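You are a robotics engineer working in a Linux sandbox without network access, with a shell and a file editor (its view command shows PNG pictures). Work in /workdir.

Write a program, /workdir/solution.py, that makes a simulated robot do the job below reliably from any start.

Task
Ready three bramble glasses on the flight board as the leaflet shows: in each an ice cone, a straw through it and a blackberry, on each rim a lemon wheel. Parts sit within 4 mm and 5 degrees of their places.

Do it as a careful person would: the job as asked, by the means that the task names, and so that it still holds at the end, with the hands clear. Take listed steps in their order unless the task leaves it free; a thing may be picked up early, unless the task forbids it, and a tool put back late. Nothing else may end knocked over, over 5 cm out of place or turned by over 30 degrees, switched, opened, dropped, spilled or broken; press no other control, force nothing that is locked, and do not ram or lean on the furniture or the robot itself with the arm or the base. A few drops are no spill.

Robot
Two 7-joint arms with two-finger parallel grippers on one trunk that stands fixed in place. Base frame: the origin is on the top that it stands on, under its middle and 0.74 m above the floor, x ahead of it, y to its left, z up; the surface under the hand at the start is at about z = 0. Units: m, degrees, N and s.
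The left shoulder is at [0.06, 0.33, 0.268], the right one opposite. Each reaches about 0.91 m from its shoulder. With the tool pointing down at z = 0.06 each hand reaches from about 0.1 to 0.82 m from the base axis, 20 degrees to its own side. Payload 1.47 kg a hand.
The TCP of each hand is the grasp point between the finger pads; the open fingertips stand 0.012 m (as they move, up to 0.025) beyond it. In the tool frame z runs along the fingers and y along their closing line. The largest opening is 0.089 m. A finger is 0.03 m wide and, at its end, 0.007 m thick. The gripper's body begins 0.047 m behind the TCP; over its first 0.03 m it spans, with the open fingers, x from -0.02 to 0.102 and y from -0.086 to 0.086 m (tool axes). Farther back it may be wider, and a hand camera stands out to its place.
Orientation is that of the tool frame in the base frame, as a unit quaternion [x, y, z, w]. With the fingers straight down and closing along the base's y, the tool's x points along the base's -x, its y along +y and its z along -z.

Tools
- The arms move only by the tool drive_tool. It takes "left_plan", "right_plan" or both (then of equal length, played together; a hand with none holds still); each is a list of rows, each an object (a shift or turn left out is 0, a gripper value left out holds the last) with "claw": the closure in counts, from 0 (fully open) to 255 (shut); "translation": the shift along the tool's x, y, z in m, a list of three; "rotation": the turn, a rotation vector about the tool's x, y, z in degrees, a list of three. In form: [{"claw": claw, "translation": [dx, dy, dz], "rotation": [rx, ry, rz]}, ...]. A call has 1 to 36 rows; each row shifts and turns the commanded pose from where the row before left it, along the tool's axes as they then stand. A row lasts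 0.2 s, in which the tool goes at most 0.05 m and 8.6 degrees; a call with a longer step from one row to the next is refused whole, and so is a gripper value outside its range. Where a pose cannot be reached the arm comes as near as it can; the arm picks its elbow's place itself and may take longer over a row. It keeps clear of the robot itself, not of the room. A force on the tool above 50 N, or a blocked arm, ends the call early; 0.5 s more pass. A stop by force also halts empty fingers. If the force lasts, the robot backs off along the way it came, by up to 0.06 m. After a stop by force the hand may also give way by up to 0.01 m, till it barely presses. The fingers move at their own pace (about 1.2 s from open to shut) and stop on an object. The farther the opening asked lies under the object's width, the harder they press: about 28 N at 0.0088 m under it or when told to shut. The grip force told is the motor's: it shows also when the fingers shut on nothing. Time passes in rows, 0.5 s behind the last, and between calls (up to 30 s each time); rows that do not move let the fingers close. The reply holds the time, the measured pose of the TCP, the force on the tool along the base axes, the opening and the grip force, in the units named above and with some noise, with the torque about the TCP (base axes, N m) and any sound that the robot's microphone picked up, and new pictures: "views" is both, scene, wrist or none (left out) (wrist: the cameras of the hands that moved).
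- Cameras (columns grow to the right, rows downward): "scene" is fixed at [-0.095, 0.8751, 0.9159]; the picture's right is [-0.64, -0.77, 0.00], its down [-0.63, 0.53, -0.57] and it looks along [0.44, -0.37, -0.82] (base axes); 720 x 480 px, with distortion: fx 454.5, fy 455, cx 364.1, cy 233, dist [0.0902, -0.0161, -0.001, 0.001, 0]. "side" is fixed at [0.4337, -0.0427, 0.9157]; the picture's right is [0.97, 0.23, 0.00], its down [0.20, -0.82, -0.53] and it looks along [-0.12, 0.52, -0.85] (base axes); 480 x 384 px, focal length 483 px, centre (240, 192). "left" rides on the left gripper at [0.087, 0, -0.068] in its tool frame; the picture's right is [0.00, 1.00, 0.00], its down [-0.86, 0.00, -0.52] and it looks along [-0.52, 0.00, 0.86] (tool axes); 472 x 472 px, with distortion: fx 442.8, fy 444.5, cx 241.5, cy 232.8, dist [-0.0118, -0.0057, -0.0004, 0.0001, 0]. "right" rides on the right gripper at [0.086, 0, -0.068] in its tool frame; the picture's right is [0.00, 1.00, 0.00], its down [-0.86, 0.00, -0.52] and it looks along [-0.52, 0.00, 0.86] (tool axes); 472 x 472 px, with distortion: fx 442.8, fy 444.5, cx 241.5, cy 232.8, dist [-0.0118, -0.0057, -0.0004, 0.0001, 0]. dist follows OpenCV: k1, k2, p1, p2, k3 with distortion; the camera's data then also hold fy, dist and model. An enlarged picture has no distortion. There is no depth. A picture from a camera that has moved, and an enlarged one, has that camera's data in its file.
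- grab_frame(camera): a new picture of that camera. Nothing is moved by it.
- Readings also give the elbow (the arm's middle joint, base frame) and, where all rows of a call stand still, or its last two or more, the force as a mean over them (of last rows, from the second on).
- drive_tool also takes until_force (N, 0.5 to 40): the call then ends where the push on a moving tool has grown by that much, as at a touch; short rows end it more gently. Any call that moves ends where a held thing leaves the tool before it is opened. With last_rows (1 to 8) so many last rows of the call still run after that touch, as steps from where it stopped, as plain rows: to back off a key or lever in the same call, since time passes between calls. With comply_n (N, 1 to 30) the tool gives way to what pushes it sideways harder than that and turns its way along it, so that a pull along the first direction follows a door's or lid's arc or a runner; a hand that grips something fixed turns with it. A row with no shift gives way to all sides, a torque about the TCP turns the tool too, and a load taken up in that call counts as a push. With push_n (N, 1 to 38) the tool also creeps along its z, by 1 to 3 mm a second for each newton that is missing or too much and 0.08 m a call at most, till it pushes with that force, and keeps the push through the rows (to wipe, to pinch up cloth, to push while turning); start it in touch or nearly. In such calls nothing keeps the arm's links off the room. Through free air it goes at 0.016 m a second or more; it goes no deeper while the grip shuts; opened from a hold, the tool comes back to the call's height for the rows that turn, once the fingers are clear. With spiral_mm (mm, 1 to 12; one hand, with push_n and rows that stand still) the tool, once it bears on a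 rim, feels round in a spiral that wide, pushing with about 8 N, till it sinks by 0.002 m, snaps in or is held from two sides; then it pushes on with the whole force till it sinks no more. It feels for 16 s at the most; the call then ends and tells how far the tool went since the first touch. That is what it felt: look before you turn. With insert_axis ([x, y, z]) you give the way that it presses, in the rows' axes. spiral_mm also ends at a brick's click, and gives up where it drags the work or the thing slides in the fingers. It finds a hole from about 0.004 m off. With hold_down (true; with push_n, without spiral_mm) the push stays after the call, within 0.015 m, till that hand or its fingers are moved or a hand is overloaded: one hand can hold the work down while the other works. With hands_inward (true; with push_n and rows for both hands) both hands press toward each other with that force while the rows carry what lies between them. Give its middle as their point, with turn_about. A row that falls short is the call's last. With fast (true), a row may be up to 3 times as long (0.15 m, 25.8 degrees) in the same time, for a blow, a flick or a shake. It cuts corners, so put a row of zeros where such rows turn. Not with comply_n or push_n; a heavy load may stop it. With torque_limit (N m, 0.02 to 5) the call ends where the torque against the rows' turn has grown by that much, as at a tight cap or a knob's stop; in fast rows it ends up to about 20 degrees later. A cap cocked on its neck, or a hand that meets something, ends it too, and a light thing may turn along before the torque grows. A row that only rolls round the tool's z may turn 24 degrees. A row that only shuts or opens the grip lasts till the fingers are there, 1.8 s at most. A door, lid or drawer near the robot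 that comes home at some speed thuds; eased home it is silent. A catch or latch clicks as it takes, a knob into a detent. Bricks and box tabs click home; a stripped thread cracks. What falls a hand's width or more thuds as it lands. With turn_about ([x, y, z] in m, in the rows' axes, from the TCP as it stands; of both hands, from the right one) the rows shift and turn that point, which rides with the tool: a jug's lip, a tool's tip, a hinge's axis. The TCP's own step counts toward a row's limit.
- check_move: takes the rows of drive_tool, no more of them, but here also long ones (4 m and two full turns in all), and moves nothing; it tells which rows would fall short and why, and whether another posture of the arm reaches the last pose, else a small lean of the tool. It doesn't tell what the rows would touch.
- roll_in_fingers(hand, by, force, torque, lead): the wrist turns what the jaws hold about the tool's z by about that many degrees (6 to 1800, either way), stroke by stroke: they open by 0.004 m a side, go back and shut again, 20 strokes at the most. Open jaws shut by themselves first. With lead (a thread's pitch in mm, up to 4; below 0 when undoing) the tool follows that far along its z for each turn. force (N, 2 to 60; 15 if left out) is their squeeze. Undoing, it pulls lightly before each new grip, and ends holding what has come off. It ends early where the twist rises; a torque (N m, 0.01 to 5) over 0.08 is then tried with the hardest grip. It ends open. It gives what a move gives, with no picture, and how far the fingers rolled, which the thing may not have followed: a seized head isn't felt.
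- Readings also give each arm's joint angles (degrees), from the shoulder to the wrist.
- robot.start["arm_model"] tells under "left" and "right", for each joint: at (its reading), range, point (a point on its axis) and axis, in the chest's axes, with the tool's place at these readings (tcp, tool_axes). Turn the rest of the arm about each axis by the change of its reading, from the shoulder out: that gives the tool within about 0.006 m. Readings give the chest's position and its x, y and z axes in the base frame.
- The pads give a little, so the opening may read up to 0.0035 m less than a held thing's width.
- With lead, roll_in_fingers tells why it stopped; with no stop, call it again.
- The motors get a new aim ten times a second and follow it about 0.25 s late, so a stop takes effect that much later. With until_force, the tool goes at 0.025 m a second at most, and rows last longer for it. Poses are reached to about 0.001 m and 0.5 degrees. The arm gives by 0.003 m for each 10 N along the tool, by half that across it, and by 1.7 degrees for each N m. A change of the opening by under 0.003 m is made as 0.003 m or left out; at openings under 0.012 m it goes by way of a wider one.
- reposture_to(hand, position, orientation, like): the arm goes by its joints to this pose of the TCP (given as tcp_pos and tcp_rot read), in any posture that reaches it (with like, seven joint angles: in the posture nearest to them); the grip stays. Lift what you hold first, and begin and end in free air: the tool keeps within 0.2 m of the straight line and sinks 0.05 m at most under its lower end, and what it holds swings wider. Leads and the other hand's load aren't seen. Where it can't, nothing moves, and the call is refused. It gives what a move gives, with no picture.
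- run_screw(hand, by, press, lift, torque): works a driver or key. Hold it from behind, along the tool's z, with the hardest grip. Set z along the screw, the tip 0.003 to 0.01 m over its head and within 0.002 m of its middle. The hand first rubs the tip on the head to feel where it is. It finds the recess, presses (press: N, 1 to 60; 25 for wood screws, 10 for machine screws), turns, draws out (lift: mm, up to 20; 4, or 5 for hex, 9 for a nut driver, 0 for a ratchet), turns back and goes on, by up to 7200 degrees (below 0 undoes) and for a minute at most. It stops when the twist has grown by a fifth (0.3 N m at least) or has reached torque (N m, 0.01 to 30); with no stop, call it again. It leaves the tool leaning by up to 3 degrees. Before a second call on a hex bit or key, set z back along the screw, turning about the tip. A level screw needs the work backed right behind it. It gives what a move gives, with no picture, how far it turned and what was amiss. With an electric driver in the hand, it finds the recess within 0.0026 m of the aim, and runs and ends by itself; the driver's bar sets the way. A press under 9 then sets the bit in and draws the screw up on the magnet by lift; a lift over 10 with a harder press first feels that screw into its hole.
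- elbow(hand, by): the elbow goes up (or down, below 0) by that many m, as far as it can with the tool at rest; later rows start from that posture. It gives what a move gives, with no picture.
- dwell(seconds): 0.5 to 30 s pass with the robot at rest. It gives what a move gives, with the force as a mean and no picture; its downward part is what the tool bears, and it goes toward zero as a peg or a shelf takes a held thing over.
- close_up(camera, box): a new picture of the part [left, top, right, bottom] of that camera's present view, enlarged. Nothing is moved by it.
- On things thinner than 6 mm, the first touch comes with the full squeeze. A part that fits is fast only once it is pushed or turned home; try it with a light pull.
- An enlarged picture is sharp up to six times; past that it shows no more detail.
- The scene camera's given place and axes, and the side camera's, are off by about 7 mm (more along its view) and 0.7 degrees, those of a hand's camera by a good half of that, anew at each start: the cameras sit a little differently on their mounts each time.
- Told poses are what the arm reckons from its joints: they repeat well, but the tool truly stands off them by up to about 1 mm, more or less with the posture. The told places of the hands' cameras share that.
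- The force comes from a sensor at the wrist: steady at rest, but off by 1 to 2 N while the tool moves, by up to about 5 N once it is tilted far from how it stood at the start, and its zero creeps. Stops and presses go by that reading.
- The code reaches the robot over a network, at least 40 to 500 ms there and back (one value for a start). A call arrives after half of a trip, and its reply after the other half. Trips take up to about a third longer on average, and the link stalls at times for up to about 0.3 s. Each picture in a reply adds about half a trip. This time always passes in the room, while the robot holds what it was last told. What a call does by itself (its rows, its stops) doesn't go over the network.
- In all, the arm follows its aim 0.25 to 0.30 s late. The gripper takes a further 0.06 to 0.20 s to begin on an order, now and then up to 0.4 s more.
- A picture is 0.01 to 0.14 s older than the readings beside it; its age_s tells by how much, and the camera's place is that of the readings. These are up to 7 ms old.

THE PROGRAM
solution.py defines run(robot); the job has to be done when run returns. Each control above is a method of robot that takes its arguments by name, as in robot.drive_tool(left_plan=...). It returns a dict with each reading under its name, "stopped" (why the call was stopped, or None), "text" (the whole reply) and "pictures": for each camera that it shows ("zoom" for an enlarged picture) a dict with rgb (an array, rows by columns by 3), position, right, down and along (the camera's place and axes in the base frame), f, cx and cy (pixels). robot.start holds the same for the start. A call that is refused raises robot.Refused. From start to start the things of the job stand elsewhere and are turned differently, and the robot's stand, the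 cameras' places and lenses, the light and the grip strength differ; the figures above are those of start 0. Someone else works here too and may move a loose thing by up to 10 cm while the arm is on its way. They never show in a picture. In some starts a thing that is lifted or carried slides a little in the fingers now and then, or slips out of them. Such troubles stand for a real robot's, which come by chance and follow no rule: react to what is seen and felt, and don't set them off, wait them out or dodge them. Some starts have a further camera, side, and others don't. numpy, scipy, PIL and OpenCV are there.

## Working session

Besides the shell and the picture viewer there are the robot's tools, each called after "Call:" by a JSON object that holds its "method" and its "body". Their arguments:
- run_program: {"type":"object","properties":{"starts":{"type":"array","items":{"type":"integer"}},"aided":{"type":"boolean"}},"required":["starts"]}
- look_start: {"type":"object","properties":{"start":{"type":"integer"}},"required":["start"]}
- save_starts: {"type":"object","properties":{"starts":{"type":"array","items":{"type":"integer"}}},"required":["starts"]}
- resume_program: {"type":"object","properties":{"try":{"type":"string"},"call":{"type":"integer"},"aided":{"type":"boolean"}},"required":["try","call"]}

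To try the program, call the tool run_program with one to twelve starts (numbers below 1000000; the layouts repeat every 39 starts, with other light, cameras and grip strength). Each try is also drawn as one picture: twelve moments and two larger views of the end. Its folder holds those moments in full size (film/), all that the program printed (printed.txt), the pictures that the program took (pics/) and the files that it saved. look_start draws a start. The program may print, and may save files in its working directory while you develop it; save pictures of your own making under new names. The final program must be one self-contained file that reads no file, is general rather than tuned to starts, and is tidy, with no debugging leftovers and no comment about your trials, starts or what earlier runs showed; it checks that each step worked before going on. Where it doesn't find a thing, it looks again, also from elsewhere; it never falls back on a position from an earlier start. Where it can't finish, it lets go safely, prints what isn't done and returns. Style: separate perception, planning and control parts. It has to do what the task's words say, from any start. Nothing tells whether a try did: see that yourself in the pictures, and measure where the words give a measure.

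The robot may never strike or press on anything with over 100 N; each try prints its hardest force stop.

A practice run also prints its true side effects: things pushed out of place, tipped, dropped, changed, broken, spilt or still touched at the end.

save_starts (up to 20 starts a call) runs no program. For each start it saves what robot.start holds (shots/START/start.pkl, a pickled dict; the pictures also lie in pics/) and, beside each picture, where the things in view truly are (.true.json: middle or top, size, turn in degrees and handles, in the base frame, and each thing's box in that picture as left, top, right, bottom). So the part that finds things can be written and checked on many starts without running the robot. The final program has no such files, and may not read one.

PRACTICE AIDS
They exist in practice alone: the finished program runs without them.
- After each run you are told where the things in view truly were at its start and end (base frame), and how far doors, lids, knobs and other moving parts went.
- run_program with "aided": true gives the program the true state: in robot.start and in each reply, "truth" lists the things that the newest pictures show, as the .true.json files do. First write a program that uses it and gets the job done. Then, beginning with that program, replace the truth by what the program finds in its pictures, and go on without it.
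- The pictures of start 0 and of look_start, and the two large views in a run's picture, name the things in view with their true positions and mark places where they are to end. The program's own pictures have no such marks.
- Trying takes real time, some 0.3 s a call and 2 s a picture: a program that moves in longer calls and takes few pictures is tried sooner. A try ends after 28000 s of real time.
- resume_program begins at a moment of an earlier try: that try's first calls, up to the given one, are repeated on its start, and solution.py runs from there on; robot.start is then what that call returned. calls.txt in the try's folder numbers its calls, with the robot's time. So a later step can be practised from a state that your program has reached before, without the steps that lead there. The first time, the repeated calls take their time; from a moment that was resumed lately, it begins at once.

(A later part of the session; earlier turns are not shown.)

```bash
cd /workdir && sed -n 400,763p parts/50_job.py
```

```text
    def put_back(self):
        """Sets the load down where it came from, or else on the bare table."""
        try:
            self.set_down(Spots(self.load.kind, [self.origin]))
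        except NoWay:
            self.set_down(self.scene.clearing(self.load))

    def abandon(self):
        """The last resort: lowers the load till it touches something, and lets go."""
        self.hand.feel_toward(at_height(self.hand.pos, 0.025), 3)
        self.let_go(self.grip.wide, 0.1)

    def shift_glass(self, shift, earlier):
        """Takes a seated glass again just as it was let go from the earlier stand, and moves it by `shift`."""
        hand, grip, tool = self.hand, GRIPS[GLASS], earlier.note
        self.arm.travel([earlier])
        self.hover(tool, grip.rises[-1])
        if not hand.feel_toward(tool.pos, 3):
            hand.settle_at(tool.pos, tool.rot, 0.02)
            if self.close(grip):
                with suppress(Dropped):
                    hand.move(tool.pos + 0.0015 * UP, speed=0.02)
                    hand.settle_finely(tool.pos + 0.0015 * UP + shift, tool.rot, unit(shift))
                    hand.feel_toward(hand.pos - 0.004 * UP, 3, 0.015)
        return replace(earlier, note=self.let_go(grip.loose, 0.07))

    def shift_cone(self, station, direction, distance, earlier=None):
        """Pinches a cone's top with the jaws' middle off to one side, so that they draw it there; returns the stand.

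        The arm repeats itself better than the camera measures, so a shift can go on from an earlier one's stand."""
        hand, cone, shift = self.hand, station.parts[CONE], distance * heading(direction)
        hand.set_opening(CONE_TIP.wide + 2 * abs(distance))
        if earlier:
            stand, tool = self.arm.travel([earlier]), earlier.note.shifted(shift)
            self.hover(tool, CONE_TIP.rises[-1])
        else:
            close_by = [part for part in station.parts.values() if part.kind is not STRAW]
            stand = self.arm.go_to_best(cone_tip_stands(cone, direction), without=close_by)
            grasp = standing(cone.pos).inverse() @ Pose(stand.path[-1], stand.rot)
            self.hover(standing(cone.pos) @ grasp, CONE_TIP.rises[-1])
            view, glass = hand.view(), station.parts[GLASS]
            if not self.sight(cone, 0.001, view):       # the straw hides it; so it is reckoned from the glass
                before = glass.pos
                self.sight(glass, 0.001, view)
                cone.pose = cone.pose.shifted(glass.pos - before)
            tool = standing(cone.pos + shift - self.skew * stand.rot[:, 1]) @ grasp
        if not hand.feel_toward(tool.pos, 3):
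            hand.settle_finely(tool.pos, tool.rot, tool.rot[:, 1])
            tool = Pose(hand.pos, tool.rot)
            if self.close(CONE_TIP):
                self.learn_skew(cone, hand.view())
        self.let_go(CONE_TIP.loose, CONE_TIP.rises[0])
        return replace(stand, note=tool)

    def learn_skew(self, cone, view):
        """The jaws centre what they hold, so a cone in them tells how far the camera's reckoning is off sideways."""
        fit = fit_gripped(cone, view)
        if fit.confirms(CONE):
            self.skews.append(view.tool.inverse().apply(fit.pose.apply(CONE_HEIGHT / 2 * UP))[1])

    @property
    def skew(self):
        return np.median(self.skews) if self.skews else 0.0


# ======================================================================================
# The job: its steps, their checks, and what is done after a setback
# ======================================================================================

CLOSE_ENOUGH = {GLASS: 0.0045, CONE: 0.002, STRAW: 0.0035, WHEEL: 0.003, BERRY: 0.002}


class Worker:
    """One arm, with its ways to look and to handle."""

    def __init__(self, hand, other, scene):
        self.hand, self.arm = hand, Arm(hand, other, scene)
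        self.scout, self.handler = Scout(self.arm), Handler(self.arm)

    def effort(self, part, target, obstacles, other):
        """How hard it would be to bring the part to its target past these obstacles, with the other worker parked."""
        space = self.arm.space(other_posture=other.arm.parking[0].posture)
        options = plan_pick(part, target, *(replace(space, posts=posts) for posts in obstacles), self.hand.posture)
        return options[0].cost + 10 * part.baffled.count(self.hand.side) if options else np.inf


class Job:
    ATTEMPTS = 12               # at one step, its checks included
    EASY, CHANGE = 2.5, 1.0     # efforts: of a step that is not worth a change of arms, and of such a change

    def __init__(self, robot):
        rig, self.scene = Rig(robot), Scene()
        left, right = Hand(rig, "left"), Hand(rig, "right")
        self.workers = Worker(left, right, self.scene), Worker(right, left, self.scene)
        self.worker, self.idle = self.workers       # one is at work, the other is parked
        self.attempts = Counter()

    def run(self):
        self.idle.arm.park()
        self.worker.scout.survey()
        self.scene.direction = min((0.0, np.pi), key=self.garnish_effort)
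        self.work()
        self.review()
        self.work()

    def garnish_effort(self, direction):
        """How hard the garnish would be to place with the leaflet's long axis in this direction."""
        scene = self.scene
        total, yaw = 0.0, scene.board.pose.yaw + direction
        for kind, station in product((WHEEL, BERRY), scene.stations):
            part = self.choose(kind, station)
            if part is None:
                continue
            built = [Part(k, Target(k, s.seat, yaw).poses()[0]).posts() for s in scene.stations
                     for k in KINDS[:KINDS.index(kind)] if s is not station or k not in (GLASS, CONE)]
            posts = np.vstack(built + [p.posts() for p in scene.stocked(WHEEL) + scene.stocked(BERRY) if p is not part])
            total += min(30, self.least_effort(part, Target(kind, station.seat, yaw), (posts, posts)))
        return total

    def least_effort(self, part, target, obstacles):
        return min(worker.effort(part, target, obstacles, other) for worker, other in (self.workers, self.workers[::-1]))

    def choose(self, kind, station):
        """The nearest part in stock; one that has fallen or is hard to get at waits till the last."""
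        return min(self.scene.stocked(kind), default=None,
                   key=lambda part: (len(part.baffled) // 2, not part.upright, level_distance(part.pos, station.seat)))

    def next_step(self):
        return next(((kind, station) for kind, station in product(KINDS, self.scene.stations)
                     if station.awaits(kind) and self.attempts[kind, station] < self.ATTEMPTS), None)

    def work(self):
        """Always works at the first step, in the leaflet's order, that has not been seen to be done."""
        for kind, station in iter(self.next_step, None):
            self.attempts[kind, station] += 1
            part = station.parts.get(kind) or self.choose(kind, station)
            try:
                if part is None:
                    self.search(kind, [])
                    self.attempts[kind, station] += 0 if self.scene.stocked(kind) else self.ATTEMPTS // 2
                elif kind in station.parts and self.check(part, station):
                    part.checked = True
                elif self.attempts[kind, station] < self.ATTEMPTS:
                    self.bring(part, station)
            except Setback as setback:
                self.recover(setback, part, station)

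    def employ(self, worker):
        """Gives the work to this arm and parks the other one; takes it back if this one cannot see the board."""
        if worker is not self.worker:
            self.worker.arm.park()
            self.worker, self.idle = self.idle, self.worker
        try:
            worker.scout.orient()
        except NoWay:
            self.employ(self.idle)
            raise

    def assign(self, part, target, obstacles):
        """Gives the work to the arm that has it easiest; tells whether one of them can do it at all."""
        effort = self.worker.effort(part, target, obstacles, self.idle)
        if effort > self.EASY and self.idle.effort(part, target, obstacles, self.worker) + self.CHANGE < effort:
            self.employ(self.idle)
            return True
        return effort < np.inf

    def bring(self, part, station):
        """Takes the part to its place; or to a clearing, if it needs a new grip before it can go there."""
        target, obstacles = self.scene.target(part.kind, station), self.scene.obstacles(part, station)
        troubles = len(part.baffled) + part.misses * (part.kind is BERRY)
        direct = (part.kind is STRAW or not part.lying) and troubles % 4 < 2
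        if direct and self.assign(part, target, obstacles):
            self.worker.handler.take(part, target, obstacles)
            stand = self.worker.handler.put(station)
            if part.kind is GLASS:
                self.true_glass(station, stand)
        elif direct and part.kind is STRAW:
            raise NoWay
        else:
            self.relocate(part, target, obstacles)

    def relocate(self, part, target, obstacles):
        """Stands the part on a clearing; a long part that cannot be stood up is laid there."""
        spots, passing = self.scene.clearing(part), (obstacles[0], self.scene.posts([part]))
        if part.kind is STRAW:
            spots = self.lying_spots(part, target, obstacles)
        elif part.kind in (GLASS, CONE) and part.lying and self.least_effort(part, spots, passing) == np.inf:
            spots = self.lying_spots(part, spots, passing)
        if not self.assign(part, spots, passing):
            raise NoWay
        self.worker.handler.take(part, spots, passing)
        self.worker.handler.set_down(spots)
        part.baffled, part.misses = [], 0
        if part.kind is WHEEL:      # it may have rolled
            self.worker.scout.examine(part)

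    def lying_spots(self, part, target, obstacles):
        """Where the part could be laid such that a new grip can bring it to the target."""
        return Spots(part.kind, [pose for pose in self.scene.clearing(part, lying=True).poses
                                 if self.least_effort(Part(part.kind, pose), target, obstacles) < 3 * self.EASY])

    def check(self, part, station):
        """Measures a placed part and does its fine work; tells whether it can stay where it is."""
        kind = part.kind
        if part in self.worker.scout.inspect(station, [CONE, kind] if kind in (STRAW, BERRY) else [kind]):
            raise Missing(kind, part)
        if kind is BERRY:
            self.let_berry_down(station)
            return True
        shift, angle = self.scene.misfit(part, station)
        allowed = CLOSE_ENOUGH[kind] + 0.0002 * max(self.attempts[kind, station] - 2, 0)
        good = np.linalg.norm(shift) < allowed and angle < 1.4 * ANGLE_TOLERANCE
        if good and kind is STRAW and BERRY not in station.parts:
            self.true_cone(station)
        return good

    def true_glass(self, station, stand):
        """A glass has a few millimetres of play in its seat, and all that is put in it would share its error."""
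        for _ in range(3):
            unseen = self.worker.scout.inspect(station, [GLASS])
            error, tilt = self.scene.misfit(station.parts[GLASS], station)
            if unseen or tilt > ANGLE_TOLERANCE / 2 or not 0.001 < np.linalg.norm(error[:2]) < CLOSE_ENOUGH[GLASS]:
                return
            stand = self.worker.handler.shift_glass(-0.8 * at_height(error, 0), stand)

    def true_cone(self, station):
        """A berry's height hangs on the cone's place, to a fraction of a millimetre."""
        for _ in range(4):
            error = at_height(self.scene.misfit(station.parts[CONE], station)[0], 0)
            if abs(error @ heading(self.scene.yaw + BERRY.bearing)) < 0.0005 and np.linalg.norm(error) < 0.0012:
                return
            self.worker.handler.shift_cone(station, bearing(-error), np.linalg.norm(error))
            self.worker.scout.inspect(station, [STRAW, CONE])

    def let_berry_down(self, station):
        """Draws the cone away from a berry that sits too high; by a pair of flats that is clear of the lemon wheel.

        A berry cannot be raised again, so the first and least exact draw stops short."""
        turn, pinch = CONE_FLAT, None
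        for _ in range(8):
            excess = self.scene.misfit(station.parts[BERRY], station)[0][2]
            if excess < CLOSE_ENOUGH[BERRY]:
                return
            sink = 0.8 * excess if pinch else excess - 0.0045
            try:
                pinch = self.worker.handler.shift_cone(station, self.scene.yaw + BERRY.bearing + np.pi + turn,
                                                       sink / WEDGE_RATIO / np.cos(turn), pinch)
            except NoWay:
                if turn > CONE_FLAT:
                    raise
                turn, pinch = 2 * CONE_FLAT, None
                continue
            if station.parts[BERRY] in self.worker.scout.inspect(station, [CONE, BERRY]):
                return

    def recover(self, setback, part, station):
        """Deals with a setback, and with those that come up in doing so."""
        for _ in range(4):
            try:
                self.free_hand(isinstance(setback, Dropped))
                if isinstance(setback, NoWay) and part:
                    self.try_otherwise(part)
                elif isinstance(setback, Missing) and setback.part is not part:
                    self.find_station_again(station)
                elif isinstance(setback, (Missing, Dropped)) and part:
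                    self.find_again(part, isinstance(setback, Missing))
                return
            except Setback as latest:
                setback = latest
        if self.worker.handler.load:
            raise setback

    def free_hand(self, dropped):
        handler, hand = self.worker.handler, self.worker.hand
        if handler.load and not dropped:
            handler.put_back()
            return
        if handler.load:
            handler.load.pose = hand.pose @ handler.held
        handler.let_go(max(hand.opening + 0.01 * (dropped or hand.squeeze > 0.3), 0.016), 0.03)

    def try_otherwise(self, part):
        """After an arm has found no way: the other arm is to try, and a lying straw by its other end."""
        part.baffled.append(self.worker.hand.side)
        if part.kind is STRAW and part.lying:
            part.pose = Pose(part.pos, part.pose.rot @ rot_x(np.pi))
        elif part in self.scene.placed():
            self.employ(self.idle)

    def find_station_again(self, station):
        """What was to receive a part is not where it was: it may have been pushed, or the board may have been moved."""
        scout, kinds = self.worker.scout, [kind for kind in (GLASS, CONE) if kind in station.parts]
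        if kinds and not scout.inspect(station, kinds):
            return
        scout.find_board_again()
        for part in scout.inspect(station, kinds) if kinds else []:
            self.scene.forget(part)

    def find_again(self, part, missed):
        """Looks for a part where it was last believed to be, and back along the way it was carried."""
        origin = self.worker.handler.origin
        guesses = [part.pos]
        if part in self.scene.stock:
            self.scene.empty_places.append(part.pos)
        elif origin:
            guesses += [origin.pos, (origin.pos + part.pos) / 2]
        self.scene.forget(part)
        self.search(part.kind, guesses)
        for found in self.scene.stocked(part.kind):
            if level_distance(found.pos, part.pos) < 0.005:
                found.misses = part.misses + missed

    def search(self, kind, guesses):
        """Takes stock anew, first with the arm that overlooks the job's side of the table."""
        for worker in self.workers:
            self.employ(worker)
            worker.scout.take_stock(kind, guesses + [part.pos for part in self.scene.stocked(kind)], fallen=True)
            worker.scout.bound_clutter()
            if self.scene.stocked(kind):
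                return

    def review(self):
        """Looks at each finished glass once more, in case later work has disturbed it."""
        for station in self.scene.stations:
            kinds = [kind for kind in (CONE, STRAW, WHEEL) if kind in station.parts]
            unseen = self.worker.scout.inspect(station, kinds) if kinds else []
            for part in (station.parts[kind] for kind in kinds):
                part.checked &= part not in unseen and self.within_tolerance(part, station)

    def within_tolerance(self, part, station):
        shift, angle = self.scene.misfit(part, station)
        return np.linalg.norm(shift) < TOLERANCE and (part.kind is BERRY or angle < 1.4 * ANGLE_TOLERANCE)

    def withdraw(self):
        """Lets go of what is still held, and takes the hand away."""
        with suppress(Setback):
            if self.worker.handler.load:
                self.worker.handler.abandon()
        with suppress(Setback):
            self.worker.arm.park()

    def undone(self):
        """What is not done, in words."""
        if not self.scene.stations:
            return ["everything"]
        lines = []
        for (number, station), kind in product(enumerate(self.scene.stations, 1), KINDS):
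            part = station.parts.get(kind)
            if part is None:
                lines.append(f"the {kind.name} of seat {number} is missing")
            elif not part.checked or not self.within_tolerance(part, station):
                lines.append(f"the {kind.name} of seat {number} is not seen to be in its place")
        return lines


def run(robot):
    job = Job(robot)
    try:
        job.run()
    except Exception as error:      # whatever it is, the hand must not be left holding something
        print(f"Stopped early: {error}.")
    job.withdraw()
    undone = job.undone()
    print(f"Not done: {'; '.join(undone)}." if undone else "All three glasses are ready.")
```

```bash
cd /workdir && cat parts/26_scene.py parts/24_find.py
```

```text
class Station:
    """One seat of the board, with the parts that have been put there."""

    def __init__(self, board, index):
        self.board, self.index, self.parts = board, index, {}

    @property
    def seat(self):
        return self.board.pose.apply([self.index * SEAT_PITCH, 0, 0])

    def awaits(self, kind):
        """Whether a part of this kind is still to be placed or checked, has its support, and supports nothing."""
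        return (not (kind in self.parts and self.parts[kind].checked) and all(k in self.parts for k in RESTS_ON[kind])
                and not any(kind in RESTS_ON[k] for k in self.parts))

    def base(self, kind):
        """The part that receives one of this kind."""
        return self.board if kind is GLASS else self.parts[CONE if kind is STRAW else GLASS]

    def receivers(self, kind):
        """What the fingers may come close to when they work on a part of this kind here."""
        return [self.parts.get(GLASS), self.parts.get(CONE) if kind in (STRAW, BERRY) else None]

    def axis(self, kind):
        """A point on the axis round which a part of this kind is placed."""
        return self.seat if kind is GLASS else self.base(kind).pos


class Scene:
    """What is believed about the room and the job's things."""

    def __init__(self):
        self.room = Room()
        self.board = None
        self.surveyed = None    # the board's pose as it was measured along with a camera's errors
        self.direction = 0.0    # the leaflet's long axis, from the board's; the board looks the same from both ends
        self.stations = []
        self.stock = []         # the parts that are not on the board
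        self.empty_places = []  # where a part was believed to be, and was not

    def set_board(self, board):
        self.board = board
        self.stations = sorted((Station(board, index) for index in (-1, 0, 1)),
                               key=lambda station: level_distance(station.seat, SHOULDER["left"]))

    def see_board(self, pose):
        """The survey of the board is more exact than a passing look, as long as the board stays where it was.

        If it was moved, what stands on it has gone along."""
        first = self.surveyed
        stayed = level_distance(pose.pos, first.pos) < 0.004 and abs(wrap(pose.yaw - first.yaw)) < 0.025
        change = (first if stayed else pose) @ self.board.pose.inverse()
        for part in self.placed() + [self.board]:
            part.pose = change @ part.pose

    @property
    def yaw(self):
        return self.board.pose.yaw + self.direction

    def target(self, kind, station):
        """Where a part of this kind is wanted now.

        A falling berry wedges the cone aside, and can be let down but not raised: till it is in, the cone leads."""
        axis = station.axis(kind)
        if kind is CONE and BERRY not in station.parts:
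            axis = axis + cone_lead(self.yaw)
        elif kind is GLASS:
            axis = axis - GLASS_LAG * heading(self.yaw + BERRY.bearing)
        return Target(kind, axis, self.yaw)

    def misfit(self, part, station):
        """How far a placed part is from its place, as a shift and as an angle."""
        place = self.target(part.kind, station).poses()[0]
        turn = abs(wrap(part.pose.yaw - place.yaw, np.pi)) if part.kind is WHEEL else 0.0
        return part.pos - place.pos, max(part.pose.tilt, turn)

    def placed(self, kind=None):
        return [part for station in self.stations for part in station.parts.values() if kind in (None, part.kind)]

    def stocked(self, kind):
        return [part for part in self.stock if part.kind is kind]

    def hiding(self, part):
        """The placed parts that can hide this one. A glass's wall bends the light too much for what is inside it."""
        return [other for other in self.placed()
                if other is not part and (other.kind is not GLASS or part.kind in (BOARD, CONE, BERRY))]

    def forget(self, part):
        """The part is no longer where it was; nor is what rested on it."""
        self.stock = [other for other in self.stock if other is not part]
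        for station in self.stations:
            if station.parts.get(part.kind) is part:
                station.parts = {kind: other for kind, other in station.parts.items()
                                 if part.kind not in (kind, *RESTS_ON[kind])}

    def posts(self, without=()):
        parts = self.stock + self.placed() + [self.board]
        return np.vstack([np.zeros((0, 4))] + [part.posts() for part in parts if part and part not in without])

    def obstacles(self, part, station):
        """The posts to keep clear of in taking the part, and those in putting it in its place at the station."""
        placing = self.posts([part] + station.receivers(part.kind))
        return placing if level_distance(part.pos, station.seat) < RIM_RADIUS + 0.005 else self.posts([part]), placing

    def clearing(self, part, lying=False):
        """A few roomy places on the bare table where the part could stand, or lie. A straw cannot stand."""
        places, posts, chosen = self.room.clearings(), self.posts([part]), []
        leeway = (np.linalg.norm(places[:, None] - posts[:, :2], axis=2) - posts[:, 2]).min(1)
        reach = np.linalg.norm(places - SHOULDER["left"][:2], axis=1)
        merit = np.minimum(np.minimum(leeway, self.room.wall_y - places[:, 1]), 0.16) - 0.3 * np.abs(reach - 0.42)
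        for k in np.argsort(-merit):
            roomy = leeway[k] > 0.04 + part.kind.height / 2
            if roomy and len(chosen) < 6 and all(level_distance(places[k], other) > 0.08 for other in chosen):
                chosen.append(places[k])
        _, tilt, height = RESTS[part.kind][0] if lying or part.kind is STRAW else (2, 0, part.kind.height / 2)
        tilts = WHEEL_ROLLS if part.kind is WHEEL else [np.radians(tilt)]
        return Spots(part.kind, [Pose(at_height(place, height), rot_z(yaw) @ rot_y(tilt))
                                 for place, yaw, tilt in product(chosen, np.arange(8) * np.pi / 4, tilts)])


# ======================================================================================
# Perception: the camera's errors, the room and the parts
# ======================================================================================

def learn_wood(camera, views):
    """Sets the camera's idea of the wood to the commonest tint on the table before the robot."""
    grid = Grid((0.1, -0.3), (0.48, 0.48), 0.005)
    for reach in (0.3, 0.15, 0.1):
        tints = np.concatenate([np.stack([grid.warp(view, view.masked(tint), 0).ravel() for tint in view.tints()], 1)
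                                for view in views])
        near = tints[np.linalg.norm(tints, axis=1) < reach]
        if len(near) > 200:
            camera.wood = camera.wood + np.median(near, 0)
    for view in views:
        view.channels.clear()


def calibrate(camera, views, landmarks, hiding):
    """Sets the camera's mount so that its pictures agree on parts that stand at known heights; corrects those too.

    `hiding` gives the parts that may stand before a landmark."""
    def moved(part, change):
        return Pose(part.pos + [*change[:2], 0], rot_z(change[2]) @ part.pose.rot)

    def residuals(x):
        out = [x[:3] / 0.005, x[3:6] / 0.008, x[6:] / 0.05]
        for part, found, change in zip(landmarks, matches, x[6:].reshape(-1, 3)):
            pose = moved(part, change)
            out += [((trace.view.project(pose.apply(trace.points), x[:6]) - pixels) * trace.normals).sum(1) * np.sqrt(trust)
                    for trace, pixels, trust in found]
        return np.concatenate(out)

    for spread in (0.006, 0.003, 0.002):
        fits = [[fit_standing(part, [view.among(hiding(part))], spread) for view in views] for part in landmarks]
        matches = [[match for fit in row if fit.confirms(part.kind) and fit.shown > 0.4 for match in fit.matches]
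                   for part, row in zip(landmarks, fits)]
        solved = least_squares(residuals, np.r_[camera.mount, np.zeros(3 * len(landmarks))], loss="soft_l1", x_scale=0.003)
        camera.mount = solved.x[:6]
        for part, change in zip(landmarks, solved.x[6:].reshape(-1, 3)):
            part.pose = moved(part, change)


class Room:
    """The free space over the table, as far as it was seen: between the side wall, the easels and the back wall."""
    EASEL_SLOPE, EASEL_TOP, CLUTTER_TOP, HOLDER_TOP = 0.57, 0.3, 0.19, 0.03
    PLAN = Grid((0.1, -1.0), (0.85, 1.3), 0.005)
    XS, YS = (low + 0.005 * np.arange(count) for low, count in zip(PLAN.low, PLAN.shape))

    def __init__(self):
        self.wall_y = 0.48
        self.back_x = 0.66
        self.free_x = np.full(len(self.YS), 0.47)   # for each y, how far ahead the table is free
        self.clutter_y = 2.0                        # to the right of this, unknown things may stand
        self.bare = np.zeros(self.PLAN.shape)       # for each cell, how far round it the table is bare

    def measure(self, views):
        """Widens the free space to where the bare wood ends; small things that stand on the wood do not end it."""
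        plans = np.array([self.PLAN.warp(view, view.channel("wood"), 0) for view in views])
        bare = ndimage.binary_opening(np.nan_to_num(plans).max(0) > 0.5, np.ones((3, 3)))
        self.wall_y = self.YS[bare[self.XS < 0.45].mean(0) > 0.3].max(initial=self.wall_y)
        self.back_x = self.XS[bare.sum(1) > 10].max(initial=self.back_x + 0.02) - 0.02
        ahead = self.XS > 0.4
        blocked = cv2.morphologyEx(np.uint8(~bare), cv2.MORPH_OPEN, np.ones((25, 25), np.uint8))[ahead]
        seen = np.isfinite(plans).any(0)[ahead]
        ends = blocked.argmax(0)
        known = seen[ends, np.arange(len(ends))] & blocked.any(0)
        self.free_x = np.where(known, self.XS[ahead][ends], np.maximum(self.XS[ahead][ends], self.free_x))
        self.free_x[self.YS > self.wall_y - 0.02] = self.back_x
        wood = np.nansum(plans, 0) / (np.isfinite(plans).sum(0) + 0.01)
        self.bare = self.PLAN.cell * ndimage.distance_transform_edt(ndimage.median_filter(wood, 7) > 0.62)

    def clearings(self):
        """Places with bare table all round."""
        places = self.PLAN.places(np.argwhere(self.bare[::4, ::4] > 0.045) * 4)
        return places[self.admits(places.T, -0.05) & (places[:, 1] > self.clutter_y)]

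    def admits(self, point, leeway=0.0):
        """Whether a part could stand here."""
        return (point[0] < np.interp(point[1], self.YS, self.free_x) + leeway) & (point[1] < self.wall_y)

    def gap(self, centres, radii):
        """The least gap (n) between balls (n, k, 3) and the room. Only thin parts may come down to the table."""
        x, y, z = centres[..., 0], centres[..., 1], centres[..., 2]
        row, column = (np.clip(np.round((value - cells[0]) / self.PLAN.cell).astype(int), 0, len(cells) - 1)
                       for value, cells in ((x, self.XS), (y, self.YS)))
        free_x = ndimage.minimum_filter1d(self.free_x, 13)[column]
        easel = np.maximum((free_x + self.EASEL_SLOPE * z - x) / np.hypot(1, self.EASEL_SLOPE), z - self.EASEL_TOP)
        clutter = np.maximum(y - self.clutter_y, z - self.CLUTTER_TOP)
        floor = z - np.where(radii < 0.02, -0.03, np.where(self.bare[row, column] > radii, 0.003, self.HOLDER_TOP))
        gap = np.min([self.wall_y - y, self.back_x - x, easel, clutter, floor], 0)
        return (gap - radii).min(-1)


def find_standing(kind, views, grid, room):
    """The standing parts of one kind that the views show on the grid, the likeliest first.

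    Stock is laid out in rows, so a part with a neighbour at the holder's pitch is likelier than one without."""
    found = []
    for score, place in search(kind, views, grid, kind.stock_height, 0.002):
        showing = [view for view in views if view.shows(place + kind.height / 2 * UP)]
        yaws = np.arange(0, np.pi, 0.4) if kind in (WHEEL, BERRY) else [0.0]
        fit = max((fit_standing(Part(kind, standing(place, yaw)), showing, 0.003) for yaw in yaws),
                  key=lambda fit: fit.quality)
        if room.admits(place) and fit.quality > 0.6 * LEAST_QUALITY[kind]:
            found.append((np.sqrt(score) * fit.quality ** 2, Part(kind, fit.pose)))

    def merit(entry):
        in_row = any(abs(level_distance(entry[1].pos, other.pos) - kind.pitch) < 0.003 and worth > entry[0] / 3
                     for worth, other in found)
        return entry[0] * (1 + 2 * in_row)

    parts = []
    for _, part in sorted(found, key=merit, reverse=True):
        if all(level_distance(part.pos, other.pos) > APART[kind] for other in parts):
            parts.append(part)
    return parts


def on_bare_table(part, views):
    """Whether there is wood all round the part's foot, and no tray."""
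    ring = at_height(part.pos, 0) + circle(np.abs(SOLIDS[part.kind][:, 0]).max() + 0.004, 0, 24)
    wood = np.concatenate([sample(view.channel("wood"), view.project(ring))[~view.among([part]).hides(ring)] for view in views])
    return np.mean(wood > 0.5) > 0.7 * np.mean(np.isfinite(wood))


def find_loose(kind, views, grid, room):
    """The standing parts of one kind that the views confirm, in their holders or on the bare table."""
    parts = []
    for part in find_standing(kind, views, grid, room) if views else []:
        if kind in (CONE, BERRY) and on_bare_table(part, views):
            part.pose = standing(at_height(part.pos, kind.height / 2), part.pose.yaw)
        fit = fit_standing(part, views, 0.001)
        if fit.confirms(kind):
            parts.append(Part(kind, fit.pose))
    return parts


def plain_in_all(part, views):
    """Whether there are two views or more, and each of them alone shows the part."""
    return len(views) > 1 and all(fit_standing(part, [view], 0.0003).confirms(part.kind) for view in views)


def flat_of(turns, widths, lean):
    """The turn at which the jaws would lie on two flats of a cone, from its widths between them at other turns.

    Leaning fingers touch it a little to the side of their closing line."""
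    trials, aside = np.linspace(-0.5, 0.5, 61) * CONE_FLAT, np.arctan(CONE_TAPER * np.tan(lean))
    shape = sum(np.cos(CONE_FLAT / 2 - np.abs(wrap(turns - trials[:, None] + s, CONE_FLAT))) for s in (aside, -aside)) / 2
    return trials[(widths - np.mean(widths) * shape).std(1).argmin()]
```

```bash
cd /workdir && cat dev/t49.py dev/t50.py dev/l.sh dev/s.sh; ls dev; python3 dev/t49.py 2>&1 | tail -30
```

```text
import re,glob,sys,pickle,numpy as np
from collections import defaultdict
D=defaultdict(list)
for r in sorted(sum([glob.glob('/workdir/runs/%s*'%a) for a in sys.argv[1:]],[])):
    try: L=[re.sub(r'\s+',' ',l[5:].strip()).replace('[ ','[').replace(' ]',']') for l in open(r+'/log.txt')]; e=pickle.load(open(r+'/end.pkl','rb'))
    except Exception: continue
    b=e['board'][1]+e['direction']+np.radians(241.5); u=np.array([np.cos(b),np.sin(b)]); t=np.array([-u[1],u[0]])
    vec=lambda s:np.array([float(x) for x in s.split()]); cur=None
    for l in L:
        if l.startswith('=='): cur=l.split()[1:3]; first=True
        if cur and cur[0]=='blackberry':
            if l.startswith('feel'): feel=int(l.split()[-1])
            if l.startswith('closed') and ' t=' in l: pick=int(l.split()[6]); w=l.split()[1]
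            m=re.match(r'MISFIT ice cone \[([^\]]*)\] \S+ blackberry \[([^\]]*)\]',l)
            if m and first:
                c,be=vec(m.group(1)),vec(m.group(2)); first=False
                D[round(pick/15)*15,round(feel/15)*15].append((be[:2]@t,be[2],c[:2]@u))
for k in sorted(D):
    A=np.array(D[k]); print(k,len(A),'t mean %.1f sd %.1f  z %.1f sd %.1f  cone %.1f'%(A[:,0].mean(),A[:,0].std(),A[:,1].mean(),A[:,1].std(),A[:,2].mean()),np.sort(np.abs(A[:,0]))[::-1][:5].round(1))
from lytest import *
def go(s):
    j=setup(s); sc=j.scene; sc.direction=min((0.0,np.pi),key=j.garnish_effort)
    for k in KINDS[:4]: place(j,k,3)
    for st in sc.stations:
        p=j.choose(BERRY,st); T=sc.target(BERRY,st); ob=sc.obstacles(p,st)
        for w,o in (j.workers,j.workers[::-1]):
            sp=w.arm.space(other_posture=o.arm.parking[0].posture); sp=[replace(sp,posts=x) for x in ob]; grip=GRIPS[BERRY]; out=[]
            for lean,grasps in sorted(zip(grip.leans,upright_grasps(p)),key=lambda a:a[0]):
                picks=best_stands(sp[0],pick_stands(p,grasps),hand_balls(grip.wide),w.hand.posture)
                pl=best_stands(sp[1],T.stands(picks[0].note),hand_balls(grip.loose),picks[0].posture,count=1) if picks else []
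                if pl:
                    q=pl[0]; drop=q.path[-1][2]-(q.note@picks[0].note).pos[2]
                    out.append('%d:%.1f+%.1f(l%d d%.0f)'%(lean,picks[0].cost,q.cost-200*max(drop-.025,0),round(np.degrees(np.arcsin(-q.rot[2,0]))),drop*1000))
            if out: print(s,st.index,w.hand.side[0],*out)
        sc.forget(p); p.pose=T.poses()[0]; st.parts[BERRY]=p
for s in map(int,args): go(s)
#!/bin/bash
# notable events only
for d in "$@"; do for r in /workdir/runs/$d*; do echo "## $(basename $r)"; python3 - $r/log.txt <<'P'
import sys,re
out=''; cur=''; ev=[]
def flush():
    global out,ev
    if ev: out+='\n'+cur+' '+' '.join(ev[:7])+(' ...%d more'%(len(ev)-7) if len(ev)>7 else '')
    ev=[]
worst={}; last=''
for l in open(sys.argv[1]):
    n,l=l[:5].strip(),re.sub(r'\s+',' ',l[5:].strip()).replace('[ ','[').replace(' ]',']')
    if l.startswith('=='): flush(); cur=n+' '+re.sub(r' t=.*','',l[3:])+':'; mis=0
    elif l.startswith('FINAL'):
        flush()
        v=[[float(x) for x in m.split()] for m in re.findall(r'\[([^\]]*)\]',l)]
        bad=len(v)<3 or any(sum(x*x for x in a)**.5>3.2 for a in v) or ('berry' not in l and any(abs(int(x))>4 for m in re.findall(r'\] (\d+)/?(-?\d+)?',l) for x in m if x))
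        if bad: out+='\n'+l
    elif l.startswith('end'): flush(); out+='\n'+l
    elif l.startswith('MISFIT'):
        mis+=1
        if mis>3 and "review" not in cur or 'UNSEEN' in l: ev.append('redo'+re.sub(r'MISFIT [a-z ]+','',l))
    elif re.match(r'SETBACK in (bring|check|insert|set_down|search)|SETDOWN|EXAMINED|!!|DROP|.*Error|UNDONE|board again|TRUE',l):
        if l!=last or True: ev.append('<'+n+' '+l.replace('SETBACK in ','').replace('Setback ','').replace('Missing ','').replace(' was not found',' n/f')[:110 if l.startswith('TRUE') else 60]+'>')
        last=l
flush()
print(out.strip('\n'))
P
done; done
#!/bin/bash
# s.sh RUN FROM TO
awk -v a=$2 -v b=$3 '$1+0>=a && $1+0<=b' /workdir/runs/$1/log.txt | sed -E 's/ +/ /g; s/\[ /[/g; s/ \]/]/g; s/ tilt 0\.0//; s/ tilt 0$//; s/ sh 1\.00//; s/(sight_load|standing) //; s/ice cone/cone/; s/lemon wheel/wheel/; s/blackberry/berry/; s/UNCONFIRMED/UNC/' | cut -c1-${4:-130}
base.py
berrytest.py
berrytest2.py
build.py
cam.py
carve.py
data.py
debug.py
drop.py
ed.py
exp1.py
exp10.py
exp11.py
exp12.py
exp2.py
exp3.py
exp4.py
exp4h.py
exp5.py
exp6.py
exp7.py
exp8.py
exp9.py
feas.py
fell.py
fit2.py
fitself.py
job_aided.py
kin.py
kin0.py
l.sh
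lay.py
lytest.py
m_a.jpg
m_b.jpg
meas.py
mont.py
mounts.pkl
o1.txt
o2.txt
off.npy
only.py
ov.py
p1.txt
p2.txt
plantest.py
probe.py
room.py
s.sh
selfdata.pkl
slip.py
sol.py
st.py
state.py
summ.py
t.py
t34.py
t35.py
t36.py
t37.py
t38.py
t39.py
t40.py
t41.py
t42.py
t43.py
t44.py
t45.py
t46.py
t47.py
t48.py
t49.py
t50.py
tb2.py
tb3.py
tb4.py
tbare.py
tberry.py
tcal.py
tcalx.py
tchain.py
tcone.py
tdrift.py
terr.py
tfacet.py
tfall.py
tfit.py
theld.py
tip.py
tlead.py
tmid.py
trel.py
true_matches.pkl
true_mounts.pkl
tsearch.py
tshow.py
tstock.py
tsurvey.py
ttrue.py
tvar.py
v.jpg
v.png
```

```bash
cd /workdir && cat dev/debug.py dev/data.py
```

```text
import pickle, sys, time, traceback
np.set_printoptions(precision=1,suppress=True,linewidth=200)
LOG=open('log.txt','w'); REC=[]; G={'n':0,'truth':[],'clock':0}
NAMES={'serving glass':GLASS,'ice cone':CONE,'purple straw':STRAW,'lemon wheel':WHEEL,'garnish blackberry':BERRY,'flight board':BOARD}
def say(*a): print('%4d'%G['n'],*a,file=LOG,flush=True)
def mm(v): return np.round(np.asarray(v,float)*1000,1)
def caller(k=2):
    f=sys._getframe(k); out=[]
    while f and len(out)<3:
        if f.f_code.co_name not in ('measured','sight','go_to_best','wrapped','<lambda>','<listcomp>','<genexpr>','traced'): out.append(f.f_code.co_name)
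        f=f.f_back
    return out
_call=Rig.call
def call(self,control,**a):
    try: r=_call(self,control,**a)
    except Refusal as e: say('   refusal',control,str(e)[:90],caller()); raise
    except Dropped: G['n']+=1; say('   DROPPED',control,self.reply['stopped'][:40],mm(self.reply[G['job'].worker.hand.side+'_tcp_pos'])); raise
    G['n']+=1; G['clock']=r.get('clock',G['clock'])
    if 'truth' in r and control=='grab_frame': G['truth']=r['truth']
    heard=[l for l in r['text'].split('\n') if 'heard' in l]
    if heard or (r['stopped'] and 'asked' not in r['stopped'] and 'it sank' not in r['stopped']): say('   !!',control,r['stopped'],heard,mm(self.reply[G['job'].worker.hand.side+'_tcp_pos']))
    if control=='check_move' and 'fall short' in r['text']: say('   short:',r['text'][:160].replace('\n',' '))
    return r
Rig.call=call
_view=Hand.view
def view(self):
    v=_view(self); v.truth=G['truth']; v.index=len(REC)
    REC.append(dict(side=self.side,n=G['n'],tag='/'.join(caller()),truth=v.truth,tool=(v.tool.pos,v.tool.rot),opening=v.opening,cam={k:x for k,x in self.rig.reply['pictures'][self.side].items() if k!='rgb'},q=self.posture,mount=self.camera.mount,wood=self.camera.wood,fits=[]))
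    return v
Hand.view=view
def err(kind,pose,truth):
    c=[t for t in truth if NAMES.get(t['name']) is kind]
    if not c: return ''
    t=min(c,key=lambda t:np.linalg.norm(t['centre']-pose.pos))
    return 'ERR %s tilt %d'%(mm(pose.pos-t['centre']),t['tilt'])+(' yaw %.0f'%np.degrees(wrap(pose.yaw-np.radians(t['yaw']),np.pi)) if kind in(WHEEL,BERRY,BOARD) else '')
def trace_fit(name):
    f=globals()[name]
    def traced(part,views,*a,**k):
        fit=f(part,views,*a,**k); who=caller()[0]; V=views if isinstance(views,list) else [views]
        if who not in ('plain_in_all','calibrate','find_standing','find_fallen','fit_fallen') and V:
            REC[V[-1].index]['fits'].append((name,part.kind.name,(part.pose.pos,part.pose.rot),(fit.pose.pos,fit.pose.rot),fit.quality))
            say('  v%d %s %s %s q %.2f sh %.2f%s moved %s tilt %.1f'%(V[-1].index,who,name[4:],part.kind.name,fit.quality,fit.shown,'' if fit.confirms(part.kind) else ' UNCONFIRMED',mm(fit.pose.pos-part.pos),np.degrees(fit.pose.tilt)),err(part.kind,fit.pose,V[-1].truth))
        return fit
    globals()[name]=traced
for name in [n for n in list(globals()) if n.startswith('fit_') and n!='fit_outline']: trace_fit(name)
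def trace(cls,name,after=None,before=None):
    if not hasattr(cls,name): return
    f=getattr(cls,name)
    def wrapped(self,*a,**k):
        if before: say(*before(self,*a,**k))
        try: r=f(self,*a,**k)
        except Setback as e: say('  SETBACK in',name,type(e).__name__,e); raise
        if after: say(*after(self,r,*a,**k))
        return r
    setattr(cls,name,wrapped)
_next=Job.next_step
def next_step(self):
    r=_next(self)
    if r and r!=G.get('step'): say('==',r[0].name,r[1].index,'t=%d'%G['clock'])
    G['step']=r; return r
Job.next_step=next_step
trace(Job,'review',before=lambda s:('== review t=%d'%G['clock'],))
trace(Scout,'examine',after=lambda s,r,p:('  EXAMINED',r,mm(p.pos),'tilt %.0f'%np.degrees(p.pose.tilt),'lying' if p.lying else ''))
trace(Handler,'set_down',after=lambda s,r,sp:('  SETDOWN',mm(s.scene.stock[-1].pos),'tilt %.0f'%np.degrees(s.scene.stock[-1].pose.tilt)))
_jrun=Job.run
def jrun(self):
    try: _jrun(self)
    except Exception: say('Error',traceback.format_exc()); print(traceback.format_exc()[-600:]); raise
Job.run=jrun
for name in ('take','put','insert'): trace(Handler,name)
trace(Job,'check'); trace(Job,'bring')
trace(Handler,'shift_cone',before=lambda s,st,a,d,e=None:('  SHIFT',mm(d*heading(a)),'back' if d<0 else '','again' if e else '','skews',mm(s.skews)))
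trace(Hand,'settle_finely',after=lambda s,r,p,rot,d:('  fine %.2f'%((s.pos-p)@d*1000),mm(s.pos-p)))
trace(Scout,'inspect',after=lambda s,r,st,kinds:('  MISFIT',*['%s %s %.0f'%(k.name,mm(s.scene.misfit(st.parts[k],st)[0]),np.degrees(s.scene.misfit(st.parts[k],st)[1])) for k in kinds],'UNSEEN '+str([p.kind.name for p in r]) if r else ''))
trace(Scout,'find_board_again',after=lambda s,r:('board again',mm(s.scene.board.pos)))
def lost(s,r,k,*a,**kw):
    T={}
    for r in REC[-6:]:
        for t in r['truth']:
            if NAMES.get(t['name']) is k: T[tuple(t['centre'])]=t
    return ('TRUE',k.name,['%s %d'%(mm(t['centre']).round().astype(int),t['tilt']) for t in T.values()])
trace(Job,'search',after=lost)
trace(Scout,'look_round_board',after=lambda s,r:('ORIENT',s.hand.side,mm(s.hand.camera.mount)))
trace(Arm,'park',after=lambda s,r:('park',s.hand.side,mm(s.hand.pos)))
_flat=flat_of
def flat_of(t,w,l):
    r=_flat(t,w,l); say('  flat %.1f lean %.0f'%(np.degrees(r),np.degrees(l)),np.round(w*1000,2).tolist()); return r
trace(Worker,'effort',after=lambda s,r,p,*a:('  eff',s.hand.side,'%.1f'%r) if caller(3)[0] in ('assign',) else ('',))
trace(Job,'garnish_effort',after=lambda s,r,d:('effort %.1f %.1f'%(d,r),))
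trace(Scout,'take_stock',after=lambda s,r,k,*a,**kw:('stock',k.name,[mm(p.pos).round().tolist() for p in s.scene.stocked(k)]))
trace(Scout,'survey',after=lambda s,r:('room %.2f %.2f %.2f'%(s.room.wall_y,s.room.back_x,s.room.clutter_y),'mount',mm(s.hand.camera.mount)))
trace(Hand,'close_on',after=lambda s,r,*a:('  closed %.1f mm %.1f N lean %.0f'%(s.opening*1000,s.squeeze,np.degrees(np.arcsin(-s.rot[2,0]))),))
trace(Hand,'close_gently',after=lambda s,r,*a:('  closed %.1f mm %.1f N lean %.0f t=%d'%(s.opening*1000,s.squeeze,np.degrees(np.arcsin(-s.rot[2,0])),G['clock']),))
trace(Hand,'bearing_side',after=lambda s,r,*a:('  side',(r*100).round(),'toolx',(s.rot[:,0]*100).round()))
trace(Hand,'move',after=lambda s,r,*a,**k:('   moved',mm(s.pos),s.reading('wrist_force'),mm(s.reading('moment'))) if caller(3)[0]=='bearing_side' else ('',))
trace(Hand,'feel_toward',after=lambda s,r,p,*a,**k:('  feel',r,mm(s.pos-p),s.reading('wrist_force'),'lean %.0f'%np.degrees(np.arcsin(-s.rot[2,0]))))
trace(Arm,'travel',after=lambda s,r,*a,**k:('  travel cost %.1f'%r.cost,caller(3)[0]) if r.cost>3 else ('',))
_say=say
def say(*a):
    if a!=('',): _say(*a)
_rep=Hand.reposture
def rep(self,q):
    a=self.posture
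    try: _rep(self,q)
    except Refusal: raise
    except Setback: say('  BLOCK from',np.degrees(a),'to',np.degrees(q),'at',np.degrees(self.posture)); raise
    if np.abs(self.posture-q).max()>.035: say('  OFFPOSTURE',np.degrees(q),'got',np.degrees(self.posture-q))
Hand.reposture=rep
_init=Job.__init__
def init(self,robot): _init(self,robot); G['job']=self
Job.__init__=init
_run=run
def run(robot):
    try: _run(robot)
    except Exception: say(traceback.format_exc()); print(traceback.format_exc()[-600:])
    finally:
        j=G['job']; say('UNDONE',j.undone()) if j.undone() else 0; pickle.dump(REC,open('rec.pkl','wb')); say('end t=%d cpu %d'%(G['clock'],time.process_time()))
        if j.scene.board: pickle.dump(dict(board=(j.scene.board.pos,j.scene.board.pose.yaw),direction=j.scene.direction),open('end.pkl','wb'))
        T={}
        for r in REC[-8:]:
            for t in r['truth']: T[t['name'],tuple(t['centre'])]=t
        b=[t for t in T.values() if t['name']=='flight board']
        if b and j.scene.board:
            b=b[0]; yaw=np.radians(b['yaw']); yaw+=np.pi*(np.cos(yaw-j.scene.board.pose.yaw-j.scene.direction)<0)
            for kind in KINDS:
                out=[]
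                for i in (-1,0,1):
                    f=Target(kind,b['centre']+i*SEAT_PITCH*heading(yaw),yaw).poses()[0]; c=[t for t in T.values() if NAMES.get(t['name']) is kind]
                    t=min(c,key=lambda t:np.linalg.norm(t['centre']-f.pos),default=None)
                    out.append('none' if t is None else '%s %d'%(mm(t['centre']-f.pos).round().astype(int),t['tilt'])+('/%.0f'%np.degrees(wrap(np.radians(t['yaw'])-f.yaw,np.pi)) if kind in(WHEEL,BERRY) else ''))
                say('FINAL',kind.name.ljust(12),*out)
_see=Scene.see_board
def see(s,p):
    b=s.board.pose; _see(s,p)
    if level_distance(b.pos,s.board.pos)>.001: say('  !! board moved',mm(s.board.pos-b.pos),np.degrees(s.board.pose.yaw-b.yaw).round(1))
Scene.see_board=see
import sys,glob,pickle; sys.path.insert(0,'/workdir/dev')
import numpy as np, cv2
from PIL import Image
import os
if os.path.exists("/workdir/pics/m1.png"): os.remove("/workdir/pics/m1.png")
def load(run):
    R=pickle.load(open(f'/workdir/runs/{run}/rec.pkl','rb'))
    fs=[f for f in sorted(glob.glob(f'/workdir/runs/{run}/pics/*_left.png')+glob.glob(f'/workdir/runs/{run}/pics/*_right.png'),key=lambda f:int(f.split('/')[-1].split('_')[0])) if '/000_' not in f]
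    for r,f in zip(R,fs): r['file']=f
    return [r for r in R if 'file' in r]
def rgb(r): return np.array(Image.open(r['file']).convert('RGB'))
def montage(ims,cols,size,name):
    rows=(len(ims)+cols-1)//cols; M=Image.new('RGB',(size[0]*cols,size[1]*rows))
    for i,im in enumerate(ims): M.paste(Image.fromarray(im).resize(size,Image.LANCZOS),(i%cols*size[0],i//cols*size[1]))
    M.save('/workdir/pics/'+name)
from sol import *
np.set_printoptions(precision=2,suppress=True,linewidth=170)
NAMES={'serving glass':GLASS,'ice cone':CONE,'purple straw':STRAW,'lemon wheel':WHEEL,'garnish blackberry':BERRY}
RUNS=['014_start1','016_start35','016_start2','016_start4','016_start7','025_start6','025_start12','025_start22','025_start42']
def view(r,cam):
    v=View(cam,{**r['cam'],'rgb':rgb(r)},Pose(*r['tool']),r['opening']); v.rec=r; return v
def truths(views,kind):
    out=[]
    for v in views:
        for t in v.rec['truth']:
            if (NAMES.get(t['name']) is kind or t['name']==kind) and not any(level_distance(t['centre'],o['centre'])<.005 for o in out): out.append(t)
    return out
def crop(v,p,half,size=120):
    c=v.project(np.array(p)); h=half/v.pixel_size(np.array(p)); k=size/(2*h)
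    return cv2.warpAffine(v.rgb*np.where(v.seen>0,1,.5)[...,None].astype(np.float32),np.array([[k,0,size/2-k*c[0]],[0,k,size/2-k*c[1]]]),(size,size),flags=cv2.INTER_CUBIC).clip(0,255).astype(np.uint8)
def overlay(fit,v,half,size=240):
    im=crop(v,fit.pose.pos if not fit.matches else fit.pose.apply(np.concatenate([t.points for t,_,_ in fit.matches]).mean(0)),half,size)
    p=fit.pose.pos if not fit.matches else fit.pose.apply(np.concatenate([t.points for t,_,_ in fit.matches]).mean(0))
    c=v.project(p); k=size/(2*half/v.pixel_size(p))
    for t,px,w in fit.matches:
        if t.view is v:
            for a in (v.project(fit.pose.apply(t.points))-c)*k+size/2:
                if 0<=a[0]<size-1 and 0<=a[1]<size-1: im[int(round(a[1])),int(round(a[0]))]=(0,255,0); im[int(round(a[1])),min(int(round(a[0]))+1,size-1)]=(0,255,0)
    return im
```

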